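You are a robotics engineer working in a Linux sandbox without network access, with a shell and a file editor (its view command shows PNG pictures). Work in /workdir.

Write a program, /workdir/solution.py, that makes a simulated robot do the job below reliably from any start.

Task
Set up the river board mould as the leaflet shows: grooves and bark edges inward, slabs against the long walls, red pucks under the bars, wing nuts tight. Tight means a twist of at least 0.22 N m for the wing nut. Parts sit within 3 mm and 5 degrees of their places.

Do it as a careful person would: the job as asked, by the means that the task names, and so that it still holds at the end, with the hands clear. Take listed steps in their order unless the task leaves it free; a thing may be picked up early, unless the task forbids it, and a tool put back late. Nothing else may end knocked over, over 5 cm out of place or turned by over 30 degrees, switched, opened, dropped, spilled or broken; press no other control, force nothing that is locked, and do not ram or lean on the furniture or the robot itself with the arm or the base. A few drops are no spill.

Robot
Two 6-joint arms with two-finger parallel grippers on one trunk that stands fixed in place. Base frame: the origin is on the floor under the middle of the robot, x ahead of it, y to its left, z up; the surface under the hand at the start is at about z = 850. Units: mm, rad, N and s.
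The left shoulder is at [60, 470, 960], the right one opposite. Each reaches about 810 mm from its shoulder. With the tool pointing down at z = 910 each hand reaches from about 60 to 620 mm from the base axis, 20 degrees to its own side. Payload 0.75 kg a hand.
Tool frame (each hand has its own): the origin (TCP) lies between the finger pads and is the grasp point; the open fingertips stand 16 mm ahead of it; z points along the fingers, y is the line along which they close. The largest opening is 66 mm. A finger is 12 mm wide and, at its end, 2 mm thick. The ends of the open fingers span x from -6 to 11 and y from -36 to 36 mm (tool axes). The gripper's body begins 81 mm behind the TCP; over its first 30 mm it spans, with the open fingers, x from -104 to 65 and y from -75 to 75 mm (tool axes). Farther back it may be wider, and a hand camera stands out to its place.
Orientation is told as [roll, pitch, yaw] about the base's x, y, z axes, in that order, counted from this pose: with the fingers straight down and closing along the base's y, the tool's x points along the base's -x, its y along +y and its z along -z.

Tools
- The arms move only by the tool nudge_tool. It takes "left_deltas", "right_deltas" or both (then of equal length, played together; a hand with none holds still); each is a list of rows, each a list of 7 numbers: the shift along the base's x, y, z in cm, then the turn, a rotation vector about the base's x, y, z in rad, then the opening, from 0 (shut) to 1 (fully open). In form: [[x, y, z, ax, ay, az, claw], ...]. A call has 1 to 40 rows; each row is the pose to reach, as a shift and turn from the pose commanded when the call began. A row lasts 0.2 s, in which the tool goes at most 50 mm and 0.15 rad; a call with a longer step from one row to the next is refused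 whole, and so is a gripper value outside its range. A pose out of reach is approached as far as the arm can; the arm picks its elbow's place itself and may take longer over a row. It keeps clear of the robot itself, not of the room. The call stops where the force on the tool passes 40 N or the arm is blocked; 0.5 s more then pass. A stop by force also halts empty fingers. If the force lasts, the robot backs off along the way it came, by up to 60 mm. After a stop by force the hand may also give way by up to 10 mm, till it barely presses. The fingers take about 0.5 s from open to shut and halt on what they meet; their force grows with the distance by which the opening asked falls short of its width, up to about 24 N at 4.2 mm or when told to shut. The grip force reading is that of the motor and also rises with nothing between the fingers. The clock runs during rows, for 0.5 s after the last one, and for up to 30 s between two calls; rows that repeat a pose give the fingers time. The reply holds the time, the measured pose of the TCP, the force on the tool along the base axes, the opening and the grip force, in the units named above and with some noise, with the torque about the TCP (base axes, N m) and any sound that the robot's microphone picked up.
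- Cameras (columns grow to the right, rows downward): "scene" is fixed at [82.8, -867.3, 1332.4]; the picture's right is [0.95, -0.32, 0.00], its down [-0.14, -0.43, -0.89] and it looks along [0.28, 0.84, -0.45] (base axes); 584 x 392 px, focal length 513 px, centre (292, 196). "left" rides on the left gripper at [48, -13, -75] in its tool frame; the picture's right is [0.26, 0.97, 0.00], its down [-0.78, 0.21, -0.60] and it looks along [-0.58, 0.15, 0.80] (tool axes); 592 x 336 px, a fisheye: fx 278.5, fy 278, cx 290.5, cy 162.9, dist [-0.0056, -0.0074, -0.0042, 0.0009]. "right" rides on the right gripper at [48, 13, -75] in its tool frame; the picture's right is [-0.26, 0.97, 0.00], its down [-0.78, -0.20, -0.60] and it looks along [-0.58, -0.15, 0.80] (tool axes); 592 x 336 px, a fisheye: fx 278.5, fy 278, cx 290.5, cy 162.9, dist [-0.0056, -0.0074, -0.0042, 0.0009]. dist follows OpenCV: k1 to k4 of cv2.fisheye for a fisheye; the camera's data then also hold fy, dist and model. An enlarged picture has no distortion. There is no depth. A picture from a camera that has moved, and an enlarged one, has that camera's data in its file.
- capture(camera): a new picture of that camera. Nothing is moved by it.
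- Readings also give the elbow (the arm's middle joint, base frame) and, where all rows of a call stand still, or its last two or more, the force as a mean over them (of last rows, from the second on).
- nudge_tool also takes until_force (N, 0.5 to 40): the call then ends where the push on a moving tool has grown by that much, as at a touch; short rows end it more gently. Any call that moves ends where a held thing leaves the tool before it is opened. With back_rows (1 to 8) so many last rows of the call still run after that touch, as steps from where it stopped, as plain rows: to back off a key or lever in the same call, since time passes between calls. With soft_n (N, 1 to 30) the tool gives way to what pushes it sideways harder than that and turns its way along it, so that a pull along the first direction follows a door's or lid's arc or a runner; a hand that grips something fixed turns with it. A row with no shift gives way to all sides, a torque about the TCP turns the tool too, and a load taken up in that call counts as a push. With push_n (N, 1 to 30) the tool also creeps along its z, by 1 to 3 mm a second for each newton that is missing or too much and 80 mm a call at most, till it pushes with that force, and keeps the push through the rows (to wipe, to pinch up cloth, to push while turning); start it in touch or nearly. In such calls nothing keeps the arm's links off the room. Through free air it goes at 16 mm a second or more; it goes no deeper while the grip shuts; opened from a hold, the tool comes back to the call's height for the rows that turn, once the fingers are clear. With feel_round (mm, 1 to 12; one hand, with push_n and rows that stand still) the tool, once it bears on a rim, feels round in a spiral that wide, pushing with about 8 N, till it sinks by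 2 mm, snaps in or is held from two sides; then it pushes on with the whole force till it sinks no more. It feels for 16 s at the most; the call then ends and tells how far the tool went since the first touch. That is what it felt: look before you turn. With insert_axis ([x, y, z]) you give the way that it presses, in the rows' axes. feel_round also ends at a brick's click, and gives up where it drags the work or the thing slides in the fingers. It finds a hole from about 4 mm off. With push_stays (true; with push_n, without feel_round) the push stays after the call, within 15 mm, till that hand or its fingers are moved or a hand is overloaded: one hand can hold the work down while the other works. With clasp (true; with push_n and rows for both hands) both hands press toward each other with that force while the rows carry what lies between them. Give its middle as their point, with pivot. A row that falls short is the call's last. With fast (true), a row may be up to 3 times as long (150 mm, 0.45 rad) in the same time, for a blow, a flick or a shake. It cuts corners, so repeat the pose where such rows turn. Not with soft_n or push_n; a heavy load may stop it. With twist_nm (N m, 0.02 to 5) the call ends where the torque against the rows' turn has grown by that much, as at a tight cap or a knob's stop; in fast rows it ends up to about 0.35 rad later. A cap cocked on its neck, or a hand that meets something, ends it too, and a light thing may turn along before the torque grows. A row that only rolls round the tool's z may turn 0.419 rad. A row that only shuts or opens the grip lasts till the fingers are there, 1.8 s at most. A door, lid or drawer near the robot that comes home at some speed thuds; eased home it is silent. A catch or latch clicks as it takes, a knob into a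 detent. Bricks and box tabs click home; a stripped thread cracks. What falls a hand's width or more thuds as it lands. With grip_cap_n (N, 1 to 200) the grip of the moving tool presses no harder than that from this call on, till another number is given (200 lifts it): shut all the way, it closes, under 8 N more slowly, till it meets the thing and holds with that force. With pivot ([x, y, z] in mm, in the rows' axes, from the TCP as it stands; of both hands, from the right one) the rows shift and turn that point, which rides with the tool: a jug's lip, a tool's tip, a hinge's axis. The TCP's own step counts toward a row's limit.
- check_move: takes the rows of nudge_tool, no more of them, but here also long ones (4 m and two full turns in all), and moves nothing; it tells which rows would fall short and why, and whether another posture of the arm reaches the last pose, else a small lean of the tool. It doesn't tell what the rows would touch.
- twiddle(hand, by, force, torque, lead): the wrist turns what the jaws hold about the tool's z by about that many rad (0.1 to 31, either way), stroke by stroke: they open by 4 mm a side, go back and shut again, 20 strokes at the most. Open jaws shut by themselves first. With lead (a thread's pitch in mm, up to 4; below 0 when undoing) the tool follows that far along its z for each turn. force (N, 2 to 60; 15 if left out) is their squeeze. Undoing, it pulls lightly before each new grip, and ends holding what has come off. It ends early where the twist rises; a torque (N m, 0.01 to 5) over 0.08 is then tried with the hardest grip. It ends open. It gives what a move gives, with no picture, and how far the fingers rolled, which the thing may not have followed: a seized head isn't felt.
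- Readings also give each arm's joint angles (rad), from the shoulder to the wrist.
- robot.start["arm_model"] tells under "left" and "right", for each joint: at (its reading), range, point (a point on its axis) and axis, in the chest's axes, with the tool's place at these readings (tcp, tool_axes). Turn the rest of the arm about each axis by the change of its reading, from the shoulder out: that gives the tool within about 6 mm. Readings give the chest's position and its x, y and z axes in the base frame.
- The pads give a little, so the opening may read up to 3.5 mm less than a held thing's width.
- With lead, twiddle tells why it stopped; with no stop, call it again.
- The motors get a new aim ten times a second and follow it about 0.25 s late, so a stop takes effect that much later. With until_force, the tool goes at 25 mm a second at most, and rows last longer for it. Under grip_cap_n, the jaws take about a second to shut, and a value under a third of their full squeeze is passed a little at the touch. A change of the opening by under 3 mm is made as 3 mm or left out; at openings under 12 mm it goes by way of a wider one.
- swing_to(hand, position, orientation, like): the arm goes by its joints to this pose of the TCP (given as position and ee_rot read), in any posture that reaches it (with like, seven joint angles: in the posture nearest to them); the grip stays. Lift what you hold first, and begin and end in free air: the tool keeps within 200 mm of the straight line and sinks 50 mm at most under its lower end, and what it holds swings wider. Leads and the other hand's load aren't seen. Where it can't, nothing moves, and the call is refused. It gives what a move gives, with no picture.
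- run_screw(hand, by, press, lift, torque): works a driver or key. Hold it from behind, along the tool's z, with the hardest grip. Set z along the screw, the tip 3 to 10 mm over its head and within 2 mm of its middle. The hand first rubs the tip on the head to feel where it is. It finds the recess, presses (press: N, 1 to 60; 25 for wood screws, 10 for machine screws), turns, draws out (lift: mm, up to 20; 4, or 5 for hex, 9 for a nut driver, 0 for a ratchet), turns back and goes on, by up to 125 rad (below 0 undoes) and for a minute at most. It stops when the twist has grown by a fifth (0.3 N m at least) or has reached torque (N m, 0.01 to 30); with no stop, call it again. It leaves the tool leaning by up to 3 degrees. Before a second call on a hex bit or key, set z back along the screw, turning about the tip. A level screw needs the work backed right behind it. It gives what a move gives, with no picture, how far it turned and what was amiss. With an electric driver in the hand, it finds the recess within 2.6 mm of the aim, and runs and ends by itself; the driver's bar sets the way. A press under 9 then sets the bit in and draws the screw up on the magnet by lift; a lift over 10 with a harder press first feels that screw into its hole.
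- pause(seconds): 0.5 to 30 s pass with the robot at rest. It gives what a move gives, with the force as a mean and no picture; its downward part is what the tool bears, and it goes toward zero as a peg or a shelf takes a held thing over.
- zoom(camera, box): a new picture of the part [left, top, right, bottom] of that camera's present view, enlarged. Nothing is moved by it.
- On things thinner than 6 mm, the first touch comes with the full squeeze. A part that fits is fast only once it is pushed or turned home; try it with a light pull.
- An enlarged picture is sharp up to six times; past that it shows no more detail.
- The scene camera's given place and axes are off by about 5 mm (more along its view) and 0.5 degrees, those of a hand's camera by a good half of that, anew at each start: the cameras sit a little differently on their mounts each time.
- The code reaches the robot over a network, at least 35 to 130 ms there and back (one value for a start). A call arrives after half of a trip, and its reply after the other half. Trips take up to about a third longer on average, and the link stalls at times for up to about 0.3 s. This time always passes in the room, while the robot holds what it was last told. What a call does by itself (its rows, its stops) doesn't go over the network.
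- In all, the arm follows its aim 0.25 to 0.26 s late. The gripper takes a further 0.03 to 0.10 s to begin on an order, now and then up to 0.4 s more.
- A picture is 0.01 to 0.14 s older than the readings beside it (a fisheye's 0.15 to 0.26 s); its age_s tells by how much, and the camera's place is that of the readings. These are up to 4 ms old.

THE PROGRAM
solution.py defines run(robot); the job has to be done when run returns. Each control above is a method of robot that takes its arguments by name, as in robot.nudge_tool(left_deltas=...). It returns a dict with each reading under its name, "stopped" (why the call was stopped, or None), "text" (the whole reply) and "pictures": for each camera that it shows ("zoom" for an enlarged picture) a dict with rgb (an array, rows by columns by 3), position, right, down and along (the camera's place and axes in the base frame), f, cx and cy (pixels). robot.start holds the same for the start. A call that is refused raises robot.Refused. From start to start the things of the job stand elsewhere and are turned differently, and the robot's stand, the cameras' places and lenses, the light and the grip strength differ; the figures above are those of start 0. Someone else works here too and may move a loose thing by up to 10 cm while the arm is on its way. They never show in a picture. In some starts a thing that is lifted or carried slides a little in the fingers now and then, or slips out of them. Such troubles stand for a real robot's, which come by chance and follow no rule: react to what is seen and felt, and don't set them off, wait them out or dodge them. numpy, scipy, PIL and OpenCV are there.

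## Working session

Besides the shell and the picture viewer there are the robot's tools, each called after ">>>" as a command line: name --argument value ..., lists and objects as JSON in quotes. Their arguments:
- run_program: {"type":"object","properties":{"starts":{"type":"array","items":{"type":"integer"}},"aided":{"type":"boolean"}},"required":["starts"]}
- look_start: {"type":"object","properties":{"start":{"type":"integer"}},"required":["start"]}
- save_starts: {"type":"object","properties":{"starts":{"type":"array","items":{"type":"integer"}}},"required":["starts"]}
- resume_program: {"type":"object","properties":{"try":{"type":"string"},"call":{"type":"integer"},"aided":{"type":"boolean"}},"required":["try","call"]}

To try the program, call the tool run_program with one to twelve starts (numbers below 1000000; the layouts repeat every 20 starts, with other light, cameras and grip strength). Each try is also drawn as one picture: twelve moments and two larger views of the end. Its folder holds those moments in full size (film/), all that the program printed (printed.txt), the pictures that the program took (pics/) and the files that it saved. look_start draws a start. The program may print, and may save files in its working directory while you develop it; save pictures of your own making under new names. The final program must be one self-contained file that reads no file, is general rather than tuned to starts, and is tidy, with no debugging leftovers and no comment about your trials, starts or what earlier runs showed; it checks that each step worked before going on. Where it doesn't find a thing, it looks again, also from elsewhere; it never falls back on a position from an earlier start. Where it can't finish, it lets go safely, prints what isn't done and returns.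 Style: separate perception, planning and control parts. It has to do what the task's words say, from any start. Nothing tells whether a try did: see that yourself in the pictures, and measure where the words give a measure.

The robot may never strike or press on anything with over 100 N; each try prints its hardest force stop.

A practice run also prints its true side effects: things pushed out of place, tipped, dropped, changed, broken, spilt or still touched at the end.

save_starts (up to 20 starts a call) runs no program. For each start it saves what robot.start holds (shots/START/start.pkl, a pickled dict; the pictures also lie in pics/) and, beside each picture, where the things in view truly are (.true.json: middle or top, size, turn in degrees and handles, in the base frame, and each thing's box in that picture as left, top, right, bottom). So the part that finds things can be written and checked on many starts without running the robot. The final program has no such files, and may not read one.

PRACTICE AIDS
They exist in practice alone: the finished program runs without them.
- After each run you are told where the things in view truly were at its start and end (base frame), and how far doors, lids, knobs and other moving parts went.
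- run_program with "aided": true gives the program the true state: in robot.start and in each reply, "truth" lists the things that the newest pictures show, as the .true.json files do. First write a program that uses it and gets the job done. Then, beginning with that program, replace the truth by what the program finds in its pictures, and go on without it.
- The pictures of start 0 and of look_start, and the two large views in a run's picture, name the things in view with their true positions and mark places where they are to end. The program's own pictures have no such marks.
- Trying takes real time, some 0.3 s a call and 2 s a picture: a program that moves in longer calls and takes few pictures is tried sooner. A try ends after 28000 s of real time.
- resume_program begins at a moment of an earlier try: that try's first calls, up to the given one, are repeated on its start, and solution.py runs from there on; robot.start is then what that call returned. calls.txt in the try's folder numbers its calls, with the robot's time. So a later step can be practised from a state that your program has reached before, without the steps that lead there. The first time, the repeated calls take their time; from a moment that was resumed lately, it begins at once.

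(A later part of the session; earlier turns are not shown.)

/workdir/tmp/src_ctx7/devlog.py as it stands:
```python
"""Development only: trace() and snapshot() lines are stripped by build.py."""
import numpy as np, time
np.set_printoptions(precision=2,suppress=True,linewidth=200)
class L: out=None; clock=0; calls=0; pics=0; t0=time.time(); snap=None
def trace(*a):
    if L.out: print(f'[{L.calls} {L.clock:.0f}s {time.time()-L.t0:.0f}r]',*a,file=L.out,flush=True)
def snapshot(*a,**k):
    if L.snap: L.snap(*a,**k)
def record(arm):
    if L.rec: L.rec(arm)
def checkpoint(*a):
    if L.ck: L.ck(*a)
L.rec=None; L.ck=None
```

```bash
cd /workdir && cat src/h_space.py src/g_search.py; cat drive.py harness.py
```

```text
from g_search import *
# ======================================================================================
# Planning 1: free space, reach, routes and places to look from
# ======================================================================================

BOARD_TOP, TABLE_TOP = -PLATE_HEIGHT, -PLATE_HEIGHT - BOARD_THICKNESS
FURNITURE = solid_shape(box_corners(*BOARD, (TABLE_TOP, BOARD_TOP)))
KEEP_OUT = solid_shape(np.vstack([box_corners((-200, 300), (256, 520), (TABLE_TOP,)), box_corners((-200, 300), (405, 520), (300,))]),
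                       box_corners((610, 800), (-150, 400), (TABLE_TOP, 150)), box_corners((-950, -770), (-150, 400), (TABLE_TOP, 150)))


class Relief:
    """The height of the table and all that stands on it, on a grid."""

    CELL, LOW, SIZE = 1.5, np.array([90.0, -850.0]), (480, 1200)

    def __init__(self, board, bodies):
        self.heights = np.full(self.SIZE, board[2, 3] + TABLE_TOP, np.float32)
        self.grown, self.board_top = {0: self.heights}, board[2, 3] + BOARD_TOP
        for shape, T in [(FURNITURE, board), (KEEP_OUT, board), *((body.shape, body.T) for body in bodies)]:
            for solid in shape.solids:
                self._draw(solid, T)

    def _cells(self, points):
        return np.array([np.clip((points[..., i] - self.LOW[i]) / self.CELL + 0.5, 0, self.SIZE[i] - 1).astype(np.int32) for i in (0, 1)])

    def _draw(self, solid, T):
        corners = apply(T, solid.corners)
        low, high = self._cells(corners.min(0)), self._cells(corners.max(0)) + 1
        xs, ys = ((np.arange(a, b) * self.CELL + start).astype(np.float32) for a, b, start in zip(low, high, self.LOW))
        xs, normals = xs[:, None], solid.normals @ T[:3, :3].T
        inside = functools.reduce(np.logical_and, (a * xs + c < 0.3 - b * ys for a, b, c in ConvexHull(corners[:, :2]).equations.tolist()))
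        tops = ((d - a * xs - b * ys) / c for a, b, c, d in np.c_[normals, solid.offsets + normals @ T[:3, 3]].tolist() if c > 0.2)
        window = self.heights[low[0]:high[0], low[1]:high[1]]
        np.maximum(window, functools.reduce(np.minimum, tops), out=window, where=inside)

    def at(self, points, margin=0):
        """The greatest height within margin of each point."""
        if margin not in self.grown:
            size = 2 * round(margin / self.CELL) + 1
            self.grown[margin] = cv2.dilate(self.heights, cv2.getStructuringElement(cv2.MORPH_ELLIPSE, (size, size)))
        return self.grown[margin][tuple(self._cells(points))]

    def rise(self, points, margin):
        """How far each cloud of points has to rise to be over all that lies within margin of it."""
        return (self.at(points, margin) - points[..., 2]).max(-1)


@functools.lru_cache(maxsize=None)
def gripper_clouds(opening):
    """Points on the fingers, and on the rest of the gripper."""
    solids = [*gripper_shape(opening).solids, Solid(CAMERA_BODY)]
    fingers = np.vstack([solid.surface_points(6.0) for solid in solids[0:3:2]])
    rest = np.vstack([solid.surface_points(14.0) for solid in [solids[1], *solids[3:]]])
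    return thinned(fingers, 2.0), thinned(rest[rest[:, 2] > -170], 7.0)


def blade_cloud(opening):
    """Points on the fingers without their sloping flanks, which can wedge a loose thing aside."""
    x, y, z = gripper_clouds(opening)[0].T
    return np.c_[x, np.sign(y) * np.clip(opening / 2 + 2, np.abs(y) - 8, np.abs(y)), z]


def tool_cloud(hand, opening=None):
    """Points on the gripper and on what it holds, in the tool's frame."""
    held = [apply(hand.part.grip, hand.part.shape.cloud)] if hand.part else []
    return np.vstack([*gripper_clouds(round(max(hand.opening if opening is None else opening, 0))), *held])


def strain(chain, angles):
    """A cost of postures that grows towards the arm's limits, and is infinite at them."""
    room = np.minimum(angles - chain.limits[0], chain.limits[1] - angles)
    cost = (np.maximum(1 - room / [0.3, 0.3, 0.45, 0.3, 0.3, 0.4], 0) ** 2 * [1, 1, 3, 1, 1, 1]).sum(-1)
    return np.where((room > [0.03, 0.03, 0.08, 0.03, 0.03, 0.1]).all(-1), cost, np.inf)


def raised_angles(hand, angles, heights):
    """Joint angles that hold the tool so much higher, and nearer to the shoulder where it is out of reach."""
    chain = hand.chain
    T = lifted(chain.forward(angles), heights)
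    wrist = chain.wrist(T)
    reach = np.maximum(np.linalg.norm(chain.wrist(chain.forward(angles)), axis=-1), sum(chain.lengths[1:3]) - 10)
    share = np.sqrt(np.maximum(reach ** 2 - wrist[..., 2] ** 2, 1)) / np.linalg.norm(wrist[..., :2], axis=-1)
    raised = chain.inverse(shifted(T, wrist * [1, 1, 0] * (np.minimum(share, 1)[..., None] - 1)))
    return np.clip(angles + wrap(raised - angles), *chain.limits)


def arched(heights):
    """The lowest arch that lies over a row of heights."""
    stations = np.arange(len(heights))
    points = np.vstack([np.c_[stations, heights], [[0, -1], [stations[-1], -1]]])
    corners = np.sort(ConvexHull(points).vertices)[:-2]
    return np.interp(stations, corners, heights[corners])


def route(hand, relief, goal, cloud, gap=22, margin=18):
    """A path of joint angles to the goal that arches over everything on the way, and over a part
    that may have been moved there."""
    direct = np.linspace(hand.angles, goal, int(np.abs(goal - hand.angles) @ [35, 35, 25, 12, 12, 9]) + 3)
    heights = np.zeros(len(direct))
    for _ in range(3):
        points = apply(hand.tool_at(raised_angles(hand, direct, heights)), cloud)
        rise = np.maximum(relief.rise(points, margin), relief.board_top + LONG_WALL[2] - 8 - points[..., 2].min(-1))
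        heights = arched(np.clip(heights + rise + gap, heights, 250))
    return [*raised_angles(hand, direct, heights), goal]


def viewpoints(hand, target, distance, yaw=None):
    """Joint angles from which the camera sees the target clear of the fingers, the best first.
    Steep views are preferred, and the tool's yaw is to be near the given one."""
    radial = heading(target - hand.chain.shoulder)
    turns, leans = np.meshgrid(np.arange(-165, 166, 15) * DEG, np.arange(-20, 61, 5) * DEG)
    turns, leans = turns.ravel(), leans.ravel()
    R = rot_z(radial) @ axis_turns(1, -leans) @ axis_turns(2, turns) @ TOOL_DOWN
    sight = R @ hand.mount[:3, :3] @ unit([0, -0.3, 1])
    angles = hand.chain.inverse(pose(target - sight * distance - R @ hand.mount[:3, 3], R))
    wanted = radial + wrap(-hand.angles[5]) if yaw is None else yaw
    cost = 4 * np.arccos(-sight[:, 2]) ** 2 + strain(hand.chain, angles) \
        + np.abs(wrap(radial + turns - wanted)) * (0.3 if yaw is None else 3)
    return [angles[i] for i in np.argsort(cost) if np.isfinite(cost[i])]


def lookout(hand, tool, targets):
    """A pose of the loaded tool near the given one, from which its camera sees past the load to the targets."""
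    view = View(hand.lens, Frame(np.eye(4)))
    points = (targets[:, None] + box_corners((-7, 0, 7), (-7, 0, 7), (0, -8))).reshape(-1, 3)
    reach = np.linspace(-1, 1, 7) * (60 if hand.part.shape.radius > 50 else 30)
    shifts = box_corners(reach, reach, (0, 25))
    costs = np.linalg.norm(shifts, axis=1) / 120 + strain(hand.chain, hand.angles_for(shifted(tool, shifts))) / 4
    for i, T in enumerate(shifted(tool, shifts)):
        view.camera.T, view.screens = T @ hand.mount, [hand.gripper(T), Body('load', hand.part.shape, T @ hand.part.grip, 2)]
        seen = (view.shows(points, 8) & ~view.hidden(points)).reshape(len(targets), -1).mean(1)
        costs[i] -= seen.max() + seen.mean()
    return shifted(tool, shifts[costs.argmin()]) if np.isfinite(costs.min()) else tool
from f_scene import *
# ======================================================================================
# Perception 3: finding parts without knowing where they lie
# ======================================================================================


def board_colour(shots):
    """The middling colour of the wood that fills most of the pictures."""
    pixels = np.vstack([shot.image[::6, ::6].reshape(-1, 3) for shot in shots])
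    wooden = (warmth(pixels) > 0.14) & (redness(pixels) < 0.15) & (pixels[:, 0] > 90)
    return np.median(pixels[wooden], 0) if wooden.sum() > 50 else np.array([185.0, 155, 110])


def colour_match(look, rgb, wood):
    """How well colours suit a material, from 0 to 1, in light that gives the board the colour wood."""
    warm, red, bright = warmth(rgb) - warmth(wood), redness(rgb) - redness(wood), rgb.mean(-1) / wood.mean()
    grey = ramp(-warm, 0.06, 0.13)
    return {DARK: grey * ramp(-bright, -0.8, -0.6),
            WHITE: grey * ramp(bright, 0.6, 0.9),
            METAL: grey * ramp(bright, 0.2, 0.35),
            MIRROR: np.maximum(grey, ramp(-bright, -0.75, -0.55) * ramp(-red, -0.1, -0.05)) * ramp(bright, 0.12, 0.25),
            RED: ramp(red, 0.18, 0.3),
            WALNUT: ramp(-bright, -0.8, -0.65) * ramp(red, 0.01, 0.06) * ramp(-red, -0.3, -0.2),
            ASH: ramp(bright, 0.7, 0.9) * (1 - grey)}[look]


class Overhead:
    """Shots redrawn as seen from straight above at one height: their edges and how well their colour suits a look."""

    DIRECTIONS = 12

    def __init__(self, shots, z, region, margin, cell, look, covers=()):
        self.low, self.cell, self.z = region[:, :2].min(0) - margin, cell, z
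        xs, ys = np.meshgrid(*(np.arange(a, b, cell) for a, b in zip(self.low, region.max(0)[:2] + margin)))
        outline = cv2.convexHull(np.rint((region[:, :2] - self.low) / cell).astype(np.int32))
        self.within = cv2.fillConvexPoly(np.zeros(xs.shape, np.float32), outline, 1)
        points = np.dstack([xs, ys, np.full(xs.shape, z)])
        self.seen, sums = np.zeros(xs.shape), np.zeros((*xs.shape, 3))
        for shot in shots:
            seen = shot.shows(points)
            if not seen.any():
                continue
            sparse = points[::3, ::3]
            hidden = shot.hidden(sparse.reshape(-1, 3), covers).reshape(sparse.shape[:2]).astype(np.uint8)
            seen &= cv2.dilate(hidden, np.ones((3, 3))).repeat(3, 0).repeat(3, 1)[:len(xs), :xs.shape[1]] == 0
            rgb = shot.colours(shot.project(points)[0])
            dx, dy = (cv2.Sobel(np.sqrt(rgb + 10), -1, *order, scale=1 / 4) for order in ((1, 0), (0, 1)))
            energy = (dx * dx + dy * dy).sum(-1) + 0.6
            weight = seen * ((shot.eye[2] - z) / np.linalg.norm(points - shot.eye, axis=-1)) ** 6
            sums += weight[..., None] * np.dstack([(dx * dx - dy * dy).sum(-1) / energy, 2 * (dx * dy).sum(-1) / energy,
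                                                   colour_match(look, rgb, board_colour([shot]))])
            self.seen += weight
        means = (sums / (self.seen[..., None] + 0.01)).astype(np.float32)
        unseen = (0.01 / (self.seen + 0.01)).astype(np.float32)
        doubled = 2 * np.pi * np.arange(self.DIRECTIONS) / self.DIRECTIONS
        self.edges = [np.maximum(means[..., 0] * np.cos(a) + means[..., 1] * np.sin(a), 0).astype(np.float32) + 0.25 * unseen
                      for a in doubled]
        self.colour = means[..., 2] + 0.4 * unseen

    def soften(self, tolerance):
        """Let edges count that lie up to tolerance beside their place."""
        size = 2 * round(tolerance / self.cell) + 1
        self.edges = [cv2.blur(cv2.dilate(layer, np.ones((size, size))), (size, size)) for layer in self.edges]
        return self

    def spots(self, most, apart):
        """Places of the right colour with edges in all directions."""
        def blurred(layer):
            return cv2.GaussianBlur(layer.astype(np.float32) * (self.seen > 0.02), (0, 0), 7 / self.cell)

        score = np.min([blurred(layer) for layer in self.edges], 0) * (0.1 + blurred(self.colour)) * self.within
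        found = []
        for _ in range(most):
            y, x = np.unravel_index(score.argmax(), score.shape)
            found.append(np.array([*(self.low + np.array([x, y]) * self.cell), self.z]))
            cv2.circle(score, (int(x), int(y)), round(apart / self.cell), 0, -1)
        return found

    def sweep(self, templates, most, apart):
        """The best places of templates. Each is a pose at x = y = 0, the points and normals of its
        outline, and points inside. Returns scores and poses, with the best first."""
        pad = int(max(np.abs(t[1]).max() for t in templates) / self.cell) + 2
        *edges, colour = (np.pad(layer, pad) for layer in (*self.edges, self.colour))
        rows, columns = self.colour.shape

        def mean(layers, points):
            total = np.zeros((rows, columns), np.float32)
            for layer, (x, y) in zip(layers, np.rint(points / self.cell).astype(int) + pad):
                total += layer[y:y + rows, x:x + columns]
            return total / len(points)

        best, which = np.zeros((rows, columns), np.float32), np.zeros((rows, columns), int)
        for index, (_, outline, normals, inside) in enumerate(templates):
            bins = np.rint(np.arctan2(normals[:, 1], normals[:, 0]) / np.pi * self.DIRECTIONS).astype(int)
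            score = mean([edges[b % self.DIRECTIONS] for b in bins], outline) * mean(itertools.repeat(colour), inside)
            which[score > best] = index
            best = np.maximum(best, score)
        best *= self.within
        found = []
        for _ in range(most):
            y, x = np.unravel_index(best.argmax(), best.shape)
            found.append((float(best[y, x]), shifted(templates[which[y, x]][0], [*(self.low + np.array([x, y]) * self.cell), 0])))
            cv2.circle(best, (int(x), int(y)), round(apart / self.cell), 0, -1)
        return found


def spread_out(points, count):
    """Indices of some points that lie far from each other."""
    chosen, distance = [0], np.linalg.norm(points - points[0], axis=1)
    while len(chosen) < min(count, len(points)):
        chosen.append(int(distance.argmax()))
        distance = np.minimum(distance, np.linalg.norm(points - points[chosen[-1]], axis=1))
    return chosen


def top_templates(shape, rest, yaws):
    """Templates of the top face of a shape that rests at the pose rest."""
    height = np.sort(apply(rest, shape.samples[:, :3])[:, 2])[-len(shape.samples) // 4]
    seen = shape.seen_from(apply(inv(rest), [0, 0, 1e5]))
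    points, normals = apply(rest, seen[:, :3]), seen[:, 6:9] @ rest[:3, :3].T
    top = np.abs(points[:, 2] - height) < 1
    points, normals = points[top], normals[top]
    some = spread_out(np.c_[points[:, :2] / np.ptp(points[:, :2], axis=0) ** 0.5, normals[:, :2]], 56)
    low, high = points.min(0), points.max(0)
    grid = np.array([[x, y, height - 1] for x in np.linspace(low[0], high[0], 12)[1:-1]
                     for y in np.linspace(low[1], high[1], 12)[1:-1]])
    grid = grid[np.min([solid.distance(apply(inv(rest), grid)) for solid in shape.solids], 0) < -0.5]
    grid = grid[spread_out(grid, 20)]
    turns = [pose(R=rot_z(yaw)) for yaw in yaws]
    return height, [(turn @ rest, *(apply(turn, p)[:, :2] for p in (points[some], normals[some], grid))) for turn in turns]


def best_shots(shots, point, count):
    """The shots that see a point from nearest and steepest."""
    seeing = [s for s in shots if s.shows(point, 25) and not s.hidden(point[None])[0]]
    return sorted(seeing, key=lambda s: norm(s.eye - point) ** 3 / s.focal / (s.eye[2] - point[2]) ** 2)[:count]


def evenly_supported(fit, body):
    """The share of a body's edges that the pictures bear out, with a say for the short ones too."""
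    hits, directions = [], []
    for edges in fit.edges:
        mine = edges.owner == edges.bodies.index(body)
        hits.append(np.minimum(edges.matched(edges.linearised([])[0], 1.5)[1][mine] / 0.5, 1))
        directions.append(np.abs(edges.tangents[mine]) @ (np.ptp(body.shape.corners, axis=0) > 100))
    if sum(map(len, hits)) < 12:
        return 0.0
    hits, lengthwise = np.concatenate(hits), np.concatenate(directions) > 0.7
    return float(np.mean([hits[group].mean() for group in (lengthwise, ~lengthwise) if group.any()]))


def tried(kind, T, shots, others, tilt):
    """A guess of a part's pose, settled on the shots that see it best, and how well they bear it out."""
    body = Body(kind.name, kind.shape, T)
    centre = apply(T, kind.shape.centre)
    covariance = lever(centre, body.at) @ spread([2.5, 2.5, 0.7 + min(tilt, 4) / 2], [tilt, tilt, 150 / kind.shape.radius + 1]) \
        @ lever(centre, body.at).T
    fit = Fit(best_shots(shots, centre, 4), [body], [body], covariance, others, 3.5 if kind is NUT else 5.0).hunt(300).settle()
    if tilt < 1:
        body.T = pose([*body.at[:2], T[2, 3]], rot_z(heading(body.T[:3, 0])))
    return evenly_supported(fit, body), body


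def flat_guesses(kind, shots, region, levels, covers, most):
    """Poses in which a part with a flat top may lie on one of the levels, with a rough score."""
    cell = 2.5 if kind.shape.radius > 50 else 1.5
    count = int(kind.period * kind.shape.radius / (1.8 * cell)) + 1
    found = []
    for R, z in itertools.product(kind.rests, levels):
        height, templates = top_templates(kind.shape, kind.resting(R, z), np.arange(count) * kind.period / count)
        found += Overhead(shots, height, region, kind.shape.radius * 0.6, cell, kind.look, covers).soften(cell).sweep(templates, most, 15)
    return sorted(found, key=lambda item: -item[0])[:most + len(levels)]


def sighted_template(shape, rest, eye, z):
    """The template of a shape at the pose rest, as the eye sees it against the level z."""
    def cast(points):
        return (eye + (points - eye) * (z - eye[2]) / (points[:, 2:] - eye[2]))[:, :2]

    local_eye = apply(inv(rest), eye)
    seen = shape.seen_from(local_eye, rest[2, :3])[::2]
    seen = seen[~np.any([solid.hides(local_eye, seen[:, :3], -0.4) for solid in shape.solids], 0)]
    points, ahead, inside = (cast(apply(rest, seen[:, :3] + step)) for step in (0, seen[:, 3:6], -1.5 * unit(seen[:, 6:9])))
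    return rest, points, unit((ahead - points)[:, ::-1] * [1, -1]), inside[::3]


def nut_guesses(kind, shots, region, levels, covers, most):
    """Poses in which a wing nut may stand or lie: grey spots with edges in all directions are tried."""
    found = []
    for z in levels:
        overhead = Overhead(shots, z + 10, region, 20, 1.5, kind.look, covers)
        spots = [spot for spot in overhead.spots(most + 8, 22)
                 if all(solid.distance(apply(inv(body.T), spot)) > 2 for body in covers for solid in body.shape.solids)]
        for spot in spots[:most]:
            for shot in best_shots(shots, spot, 1):
                eye = shot.eye - [*spot[:2], 0]
                near = Overhead([shot], spot[2], circle(24, 8, spot[:2]), 25, 1.0, kind.look).soften(1.0)
                for R in kind.rests:
                    yaws = np.arange(0, np.pi if R is UPRIGHT else 2 * np.pi, 10 * DEG)
                    found += near.sweep([sighted_template(kind.shape, kind.resting(rot_z(yaw) @ R, z), eye, spot[2])
                                         for yaw in yaws], 2, 14)
    found.sort(key=lambda item: -item[0])
    return [(score, T) for i, (score, T) in enumerate(found)
            if all(norm(step_between(T, other)[:3]) > 4 for _, other in found[:i])][:2 * most]


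def seek(kind, shots, region, levels, others, count):
    """Up to count parts of a kind that the shots show within a region, apart from the other bodies."""
    guesses = (nut_guesses if kind is NUT else flat_guesses)(kind, shots, region, levels, others if kind is NUT else [], count + 3)
    results = []
    for score, T in guesses:
        if all(clearance(Body(kind.name, kind.shape, T), other, 0) > -6 for other in others):
            tilt = 4 if kind is END or T[2, 2] < 0.5 else 0.5
            results.append((score, *tried(kind, T, shots, others, tilt)))
    found = []
    for score, support, body in sorted(results, key=lambda result: -result[1] * result[0] ** 0.5):
        ok = len(found) < count and support > 0.5 and all(clearance(body, other, 0) > -3 for other in [*others, *found]) \
            and all(norm((body.at - other.at)[:2]) > 12 for other in [*others, *found] if other.shape is kind.shape)
        trace('   seek', kind.name, '*' if ok else ' ', round(score, 2), round(support, 2), apply(body.T, kind.shape.centre).round(0), round(heading(body.T[:3, 0]) / DEG), round(angle_between(body.T[:3, 2], EZ) / DEG))
        if ok:
            found.append(body)
    return found


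def find_plate(shots, z=TABLE_Z + BOARD_THICKNESS + PLATE_HEIGHT):
    """The mould's frame, roughly, with its y pointing away from the robot."""
    height, templates = top_templates(BASE_PLATE.shape, pose((0, 0, z)), np.arange(-180, 0, 4) * DEG)
    return Overhead(shots, height, rectangle(400, 440) + [420, 0], 170, 5, DARK).soften(8).sweep(templates, 1, 60)[0]


def learn(scene, shot, parts=None, fingers=False, wide=True, least=0.45):
    """Update the scene from a shot, if the fit is borne out. Returns the fit, or None."""
    fit = scene.fit(shot, parts, fingers, wide)
    support, count = fit.support()
    trace('   learn', shot.hand.name, round(support, 2), count, (fit.strayed()[:6] * [1, 1, 1, 57, 57, 57]).round(1))
    if support < least or count < 25:
        return None
    scene.accept(fit)
    return fit


def resting_spread(part):
    """How far off a part that was just found may be: most are known to lie flat on the board."""
    centre = apply(part.T, part.shape.centre)
    loose = part.kind is END or part.T[2, 2] < 0.9999
    covariance = spread([4, 4, 3 if loose else 0.15], [4 if loose else 0.05] * 2 + [200 / part.shape.radius])
    return lever(centre, part.at) @ covariance @ lever(centre, part.at).T
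from harness import *
from o_job import *
def setup(robot):
    robot=Bot(robot); L.ck=lambda n,o: save(f'c{L.calls}',o); return robot
def limit(first,n,in_a_row=0):
    complete=Job.complete
    def some(self,places):
        i=self.steps.index(places)
        if i==first and in_a_row: self.recover(places,in_a_row)
        if first<=i<n: complete(self,places)
    Job.complete=some
def fresh(robot,n=7):
    limit(0,n); Job(setup(robot)).run()
def again(robot,path,n=7):
    job,places,in_a_row=load('/workdir/runs/'+path,setup(robot))
    limit(job.steps.index(places),n,in_a_row); Job.begin=lambda s:None; job.run()
"""Development harness: logging, call counting, checkpoints."""
import sys,os,time,pickle,copyreg,io,glob
sys.path[:0]=['/workdir','/workdir/src']
import devlog; from devlog import L,trace
import c_parts, numpy as np, cv2
KINDS={k.name:k for k in vars(c_parts).values() if isinstance(k,c_parts.Kind)}
class Bot:
    def __init__(s,robot):
        s.r=robot; s.start=robot.start; s.Refused=robot.Refused; s.last=robot.start
        L.out=open('log.txt','w'); L.t0=time.time(); L.snap=snap; L.rec=rec; L.ck=save; os.makedirs('snap',exist_ok=True)
    def __getattr__(s,name):
        f=getattr(s.r,name)
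        def call(**k):
            r=f(**k); L.calls+=1; L.clock=r.get('clock',L.clock); s.last=r
            if name=='zoom': L.pics+=1
            with open('replies.pk','ab') as g: pickle.dump((L.calls,name,{**r,'pictures':{c:{**p,'rgb':cv2.imencode('.png',p['rgb'])[1]} for c,p in r.get('pictures',{}).items()}}),g)
            if r.get('stopped'): trace('STOPPED',name,r['stopped'])
            t=r.get('text','')
            for w in ('sound','heard','thud','click','crack'):
                if w in t: trace('SOUND',[l for l in t.split('\n') if w in l][0][:200]); break
            return r
        return call
class P(pickle.Pickler):
    def persistent_id(s,o):
        if isinstance(o,Bot): return 'bot'
        if isinstance(o,c_parts.Kind) and o.name in KINDS: return 'kind:'+o.name
        for k in KINDS.values():
            if o is k.shape: return 'shape:'+k.name
    def reducer_override(s,o):
        if isinstance(o,np.ndarray) and o.ndim==3 and o.shape[0]>300 and o.dtype==np.float32:
            return (unpack,(cv2.imencode('.png',np.clip(o*256,0,65535).astype(np.uint16))[1].tobytes(),))
        return NotImplemented
def unpack(b): return cv2.imdecode(np.frombuffer(b,np.uint8),-1).astype(np.float32)/256
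def save(name,obj):
    with open(f'{name}.ck','wb') as f: P(f).dump((L.calls,obj))
    trace('CK',name,'call',L.calls)
def load(path,bot=None):
    class U(pickle.Unpickler):
        def persistent_load(s,p):
            if p=='bot': return bot
            a,b=p.split(':'); return KINDS[b] if a=='kind' else KINDS[b].shape
    L.calls,obj=U(open(path,'rb')).load(); return obj
def snap(shot,bodies,label='',others=()):
    from viz import draw
    im=draw(shot,list(bodies),list(others),label=f'{L.calls} {label}')
    cv2.imwrite(f'snap/{L.calls:04d}_{label.replace(" ","_")}.jpg',im,[cv2.IMWRITE_JPEG_QUALITY,90])
def rec(a):
    n=a.hand.name; r=a.reply
    with open('rec.txt','a') as f: print(L.calls,L.clock,int(n=='right'),*np.r_[a.command,a.hand.angles,a.bias,r[n+'_force'],r[n+'_moment'],a.hand.load_torques(a.hand.angles)*a.bearing].round(5),file=f)

class Replay:
    """Gives the recorded replies of a run, whatever is asked."""
    class Refused(Exception): pass
    class End(BaseException): pass
    def __init__(s,run,last=10**9):
        s.replies={}; s.end=last
        with open(f'/workdir/runs/{run}/replies.pk','rb') as f:
            while True:
                try: n,name,r=pickle.load(f)
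                except EOFError: break
                s.replies[n]=(name,r)
    def reply(s,n):
        r=s.replies[n][1]
        return {**r,'pictures':{c:{**p,'rgb':cv2.imdecode(p['rgb'],-1)} for c,p in r['pictures'].items()}}
    def __getattr__(s,name):
        def call(**k):
            L.calls+=1
            if L.calls>s.end or L.calls not in s.replies or s.replies[L.calls][0]!=name: raise Replay.End(L.calls,name)
            L.clock=s.replies[L.calls][1].get('clock',L.clock)
            return s.reply(L.calls)
        return call
```

```bash
cd /workdir && cp -r src tmp/src_ctx9 && cat src/a_geometry.py ed.py; sed -n 1,157p src/c_parts.py
```

```text
import contextlib
import functools
import itertools

import cv2
import numpy as np
from scipy.linalg import block_diag
from scipy.spatial import ConvexHull
from scipy.spatial.transform import Rotation
from devlog import trace, snapshot, record, checkpoint

# ======================================================================================
# Geometry: poses are 4 x 4 matrices, lengths are mm, angles are rad
# ======================================================================================

EX, EY, EZ = np.eye(3)
TOOL_DOWN = np.diag([-1.0, 1.0, -1.0])
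DEG = np.pi / 180


def norm(v):
    return float(np.linalg.norm(v))


def unit(v):
    v = np.asarray(v, float)
    return v / np.maximum(np.linalg.norm(v, axis=-1, keepdims=True), 1e-12)


def wrap(angle, period=2 * np.pi):
    return (angle + period / 2) % period - period / 2


def rot(vector):
    return Rotation.from_rotvec(np.array(vector, float)).as_matrix()


def rot_z(angle):
    return rot([0.0, 0.0, angle])


def rotvec(R):
    return Rotation.from_matrix(R).as_rotvec()


def rot_between(a, b):
    """The smallest rotation that takes direction a to direction b."""
    axis = np.cross(a, b)
    return rot(unit(axis) * np.arctan2(norm(axis), np.dot(a, b)))


def angle_between(a, b):
    return float(np.arctan2(norm(np.cross(a, b)), np.dot(a, b)))


def pose(position=(0, 0, 0), R=None):
    R = np.eye(3) if R is None else R
    T = np.zeros((*np.broadcast_shapes(np.shape(position)[:-1], R.shape[:-2]), 4, 4))
    T[..., :3, :3], T[..., :3, 3], T[..., 3, 3] = R, position, 1
    return T


def inv(T):
    return pose(-np.einsum('...ji,...j->...i', T[..., :3, :3], T[..., :3, 3]), np.swapaxes(T[..., :3, :3], -1, -2))


def apply(T, points):
    """One point or rows of points, moved by one pose or by each of many."""
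    points = np.asarray(points, float)
    if points.ndim == 1:
        return T[..., :3, :3] @ points + T[..., :3, 3]
    return points @ np.swapaxes(T[..., :3, :3], -1, -2) + T[..., None, :3, 3]


def shifted(T, shift):
    return pose(T[..., :3, 3] + shift, T[..., :3, :3])


def lifted(T, height):
    return shifted(T, np.multiply.outer(height, EZ))


def turned(T, R, pivot):
    return pose((T[..., :3, 3] - pivot) @ R.T + pivot, R @ T[..., :3, :3])


def stepped(T, step):
    """T moved by a step: a shift of its origin and a turn about it, in base axes."""
    return pose(T[..., :3, 3] + step[..., :3], rot(step[..., 3:]) @ T[..., :3, :3])


def step_between(A, B):
    return np.r_[B[:3, 3] - A[:3, 3], rotvec(B[:3, :3] @ A[:3, :3].T)]


def blend(A, B, share):
    return stepped(A, step_between(A, B) * share)


def heading(direction):
    return float(np.arctan2(direction[1], direction[0]))


def level(angle):
    return np.array([np.cos(angle), np.sin(angle), 0.0])
def edit(p,*pairs):
    p='/workdir/src/'+p; s=open(p).read()
    for a,b in pairs:
        assert s.count(a)==1,(p,a,s.count(a)); s=s.replace(a,b)
    open(p,'w').write(s)
def between(p,a,b,new):
    p='/workdir/src/'+p; s=open(p).read(); i=s.index(a); j=s.index(b,i) if b else len(s); open(p,'w').write(s[:i]+new+s[j:])
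from b_shapes import *
# ======================================================================================
# The kit. In the mould's frame the origin is the middle of the plate's top, x runs along
# the long walls and y points away from the robot. A part's origin is the middle of its foot.
# ======================================================================================

ANY, DARK, WHITE, METAL, MIRROR, RED, HOLE, WALNUT, ASH = range(9)

TABLE_Z, BOARD_THICKNESS, PLATE_HEIGHT = 850.0, 12.0, 17.0
BOARD = ((-490.0, 490.0), (-110.0, 240.0))
PLATE = (340.0, 210.0, 15.0)
STUD_X, STUD_Y, STUD_TOP, STUD_RADIUS = 80.0, 87.5, 74.0, 3.9
STUDS = [np.array([x, y, STUD_TOP]) for y in (STUD_Y, -STUD_Y) for x in (-STUD_X, STUD_X)]
LONG_WALL = (340.0, 25.0, 40.0)
GROOVE = (139.5, 160.5, 6.5)
END_WALL = (162.0, 20.0, 40.0)
SLAB_LENGTH, SLAB_HEIGHT, SLAB_BACK = 278.0, 25.0, 23.5
ASH_WIDTHS = [55.6, 56.4, 56.5, 54.5, 50.3, 46.9, 43.9, 43.6, 44.1, 44.5, 43.8, 41.5, 39.1, 38.6, 40.3, 43.2, 46.2, 49.5, 52.3, 52.3, 50.5]
WALNUT_WIDTHS = [39.8, 43.5, 46.9, 50.1, 51.9, 51.6, 50.6, 50.8, 52.0, 53.6, 54.5, 53.2, 49.7, 46.5, 43.1, 40.3, 39.6, 40.7, 41.9, 41.7, 40.5]
BAR = (209.6, 27.6, 16.0)
PUCK_RADIUS, PUCK_HEIGHT, PUCK_Y = 14.9, 14.0, 53.5
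WASHER_RADIUS, WASHER_HEIGHT = 11.85, 2.0
HUB_RADIUS, HUB_HEIGHT, WING_THICKNESS = 8.0, 11.7, 3.3
WING = [(7.0, 1.4), (12.5, 2.8), (20.35, 12.1), (20.2, 20.4), (12.5, 20.3), (7.0, 10.5)]


def plate_shape(size=PLATE, top=STUD_TOP, sx=STUD_X, sy=STUD_Y, radius=STUD_RADIUS, face=2.85, inset=0.3):
    shape = Shape(5.0)
    length, width, height = size
    shape.prism(rectangle(length, width), -height, -inset, DARK, uprights=False)
    shape.solids.append(Solid(extruded(rectangle(length, width), -height, -inset)))
    for x, y in itertools.product((-sx, sx), (-sy, sy)):
        shape.shaft((x, y), radius, 10, top - 20, ANY)
        shape.shaft((x, y), radius, top - 18, top - 1.5, METAL)
        shape.rim((x, y, top), face, 1, ANY, count=20)
        shape.cylinder((x, y), radius, 0, top - 1)
    return shape


def long_wall_shape(size=LONG_WALL, groove=GROOVE, hole=4.45, sx=STUD_X):
    """The grooves are on the +y side."""
    shape = Shape(4.0)
    (x, y), height, (a, b, depth) = (size[0] / 2, size[1] / 2), size[2], groove
    shape.prism([(-x, -y), (x, -y), (x, y), (b, y), (b, y - depth), (a, y - depth), (a, y),
                 (-a, y), (-a, y - depth), (-b, y - depth), (-b, y), (-x, y)], 0, height, WHITE)
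    for side in (-1, 1):
        shape.rim((side * sx, 0, height), hole, 1, HOLE, hole=True, count=20)
    for xs, ys in (((-x, x), (-y, y - depth)), ((-a, a), (0, y)), ((b, x), (0, y)), ((-x, -b), (0, y))):
        shape.solids.append(Solid(box_corners(xs, ys, (0, height))))
    return shape


def block_shape(size, look):
    shape = Shape(3.0)
    shape.prism(rectangle(*size[:2]), 0, size[2], look)
    shape.solids.append(Solid(extruded(rectangle(*size[:2]), 0, size[2])))
    return shape


def bar_shape(size=BAR, hole=4.9, sy=STUD_Y):
    shape = block_shape(size, METAL)
    for side in (-1, 1):
        shape.rim((side * sy, 0, size[2]), hole, 1, HOLE, hole=True, count=20)
    return shape


def slab_shape(widths, length=SLAB_LENGTH, height=SLAB_HEIGHT):
    """The sawn edge is at y = -SLAB_BACK and the bark on the +y side."""
    shape = Shape(3.5, flaw=0.7)
    bark = np.c_[np.linspace(-length / 2, length / 2, len(widths)), np.array(widths) - SLAB_BACK]
    shape.prism(np.vstack([bark[[0, -1]] * [1, 0] - [0, SLAB_BACK], bark[::-1]]), 0, height, ANY)
    for i in range(0, len(bark) - 1, 4):
        piece = bark[i:i + 5]
        shape.solids.append(Solid(extruded(np.vstack([piece, piece[[0, -1]] * [1, 0] - [0, SLAB_BACK]]), 0, height)))
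    return shape


def disc_shape(radius, height, look, bore=None):
    shape = Shape(2.0)
    shape.rim((0, 0, height), radius, 1, look, count=40)
    shape.rim((0, 0, 0), radius, -1, look, count=40)
    if bore:
        shape.rim((0, 0, height), bore, 1, HOLE, hole=True, count=20)
    else:
        shape.shaft((0, 0), radius, 0, height, look)
    shape.cylinder((0, 0), radius, 0, height)
    return shape


def nut_shape(radius=HUB_RADIUS, height=HUB_HEIGHT, wing=WING, thickness=WING_THICKNESS, bore=4.9):
    """The wings lie along x."""
    shape = Shape(1.2, shiny=True)
    shape.rim((0, 0, height), radius, 1, METAL, count=32)
    shape.rim((0, 0, height), bore, 1, ANY, hole=True, count=20)
    shape.rim((0, 0, 0), radius, -1, METAL, count=32)
    shape.cylinder((0, 0), radius, 0, height)
    for turn in (0, np.pi):
        frame = pose(R=rot_z(turn) @ rot(EX * np.pi / 2))
        shape.prism(wing, -thickness / 2, thickness / 2, METAL, frame, skip=(len(wing) - 1,))
        shape.solids.append(Solid(apply(frame, extruded(np.array(wing), -thickness / 2, thickness / 2))))
    return shape


UPRIGHT, ON_SIDE = np.eye(3), rot(EX * np.pi / 2)


class Kind:
    """A sort of part. It is sought with its foot at the given heights over the board, and its
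    shape repeats after a turn by period about its z."""

    def __init__(self, name, shape, look, count, mass, period, heights=(0,), rests=(UPRIGHT,)):
        self.name, self.shape, self.look, self.count, self.mass = name, shape, look, count, mass
        self.period, self.heights, self.rests = period, heights, rests

    def resting(self, R, z):
        """The pose in which the part, turned by R, stands on the level z with its middle at x = y = 0."""
        return pose([*-(R @ self.shape.centre)[:2], z - (self.shape.corners @ R[2]).min()], R)


BASE_PLATE = Kind('plate', plate_shape(), DARK, 1, 0, np.pi)
LONG = Kind('long wall', long_wall_shape(), WHITE, 2, 0.32, 2 * np.pi)
END = Kind('end wall', block_shape(END_WALL, WHITE), WHITE, 2, 0.12, np.pi, (0, -BOARD_THICKNESS / 2, -BOARD_THICKNESS),
           (UPRIGHT, ON_SIDE))
ASH_SLAB = Kind('ash slab', slab_shape(ASH_WIDTHS), ASH, 1, 0.22, 2 * np.pi)
WALNUT_SLAB = Kind('walnut slab', slab_shape(WALNUT_WIDTHS), WALNUT, 1, 0.21, 2 * np.pi)
PUCK = Kind('puck', disc_shape(PUCK_RADIUS, PUCK_HEIGHT, RED), RED, 4, 0.01, 0)
CLAMP = Kind('bar', bar_shape(), METAL, 2, 0.25, np.pi)
WASHER = Kind('washer', disc_shape(WASHER_RADIUS, WASHER_HEIGHT, METAL, 4.4), MIRROR, 4, 0.006, 0, (8, 0))
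NUT = Kind('wing nut', nut_shape(), MIRROR, 4, 0.025, np.pi, rests=(UPRIGHT, ON_SIDE))

# The gripper, in the tool's frame. A finger is a wedge that touches with its tip.
TIP = np.array([3.8, 0.0, 16.0])
FULL_OPENING = 66.0
GRIPPER_BODY = [box_corners((-30, 24), (-77, 77), (-108, -80)), box_corners((-42, 18), (-24, 24), (-160, -100)),
                np.vstack([box_corners((-115, -68), (-24, 24), (-135, -102)), box_corners((-60, -30), (-24, 24), (-155, -125))]),
                box_corners((-28, 28), (-38, 38), (-230, -150))]
CAMERA_BODY = box_corners((20, 67), (-28, 28), (-100, -70))


@functools.lru_cache(maxsize=None)
def gripper_shape(opening):
    shape = Shape(1.5)
    for side in (-1, 1):
        def points(rows):
            return np.array([(x, side * (opening / 2 + y), z) for x, y, z in rows])

        tip = points([(8.8, -0.15, 16), (-1.25, -0.15, 16), (8.8, 1.8, 16), (-1.25, 1.8, 16)])
        root = points([(17.7, 4.3, -29), (-17.35, 4.3, -29), (17.7, 21.55, -29), (-17.35, 21.55, -29)])
        inner, outer = unit([0, -side * 45, -4.45]), unit([0, side * 45, 19.75])
        shape.line(tip[0], tip[1], inner, EZ, DARK)
        shape.line(tip[1], root[1], inner, unit([-45, 0, 16.1]), DARK)
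        shape.line(tip[2], root[2], unit([45, 0, 8.9]), outer, DARK)
        knuckle = points([(x, y, z) for x, z in ((17.7, -29), (-17.35, -29), (27, -47), (27, -57), (-30, -55),
                                                 (18, -82), (-26, -82)) for y in (4.3, 27)])
        shape.solids += [Solid(np.vstack([tip, root])), Solid(knuckle)]
    shape.solids += [Solid(corners) for corners in GRIPPER_BODY]
    return shape
```

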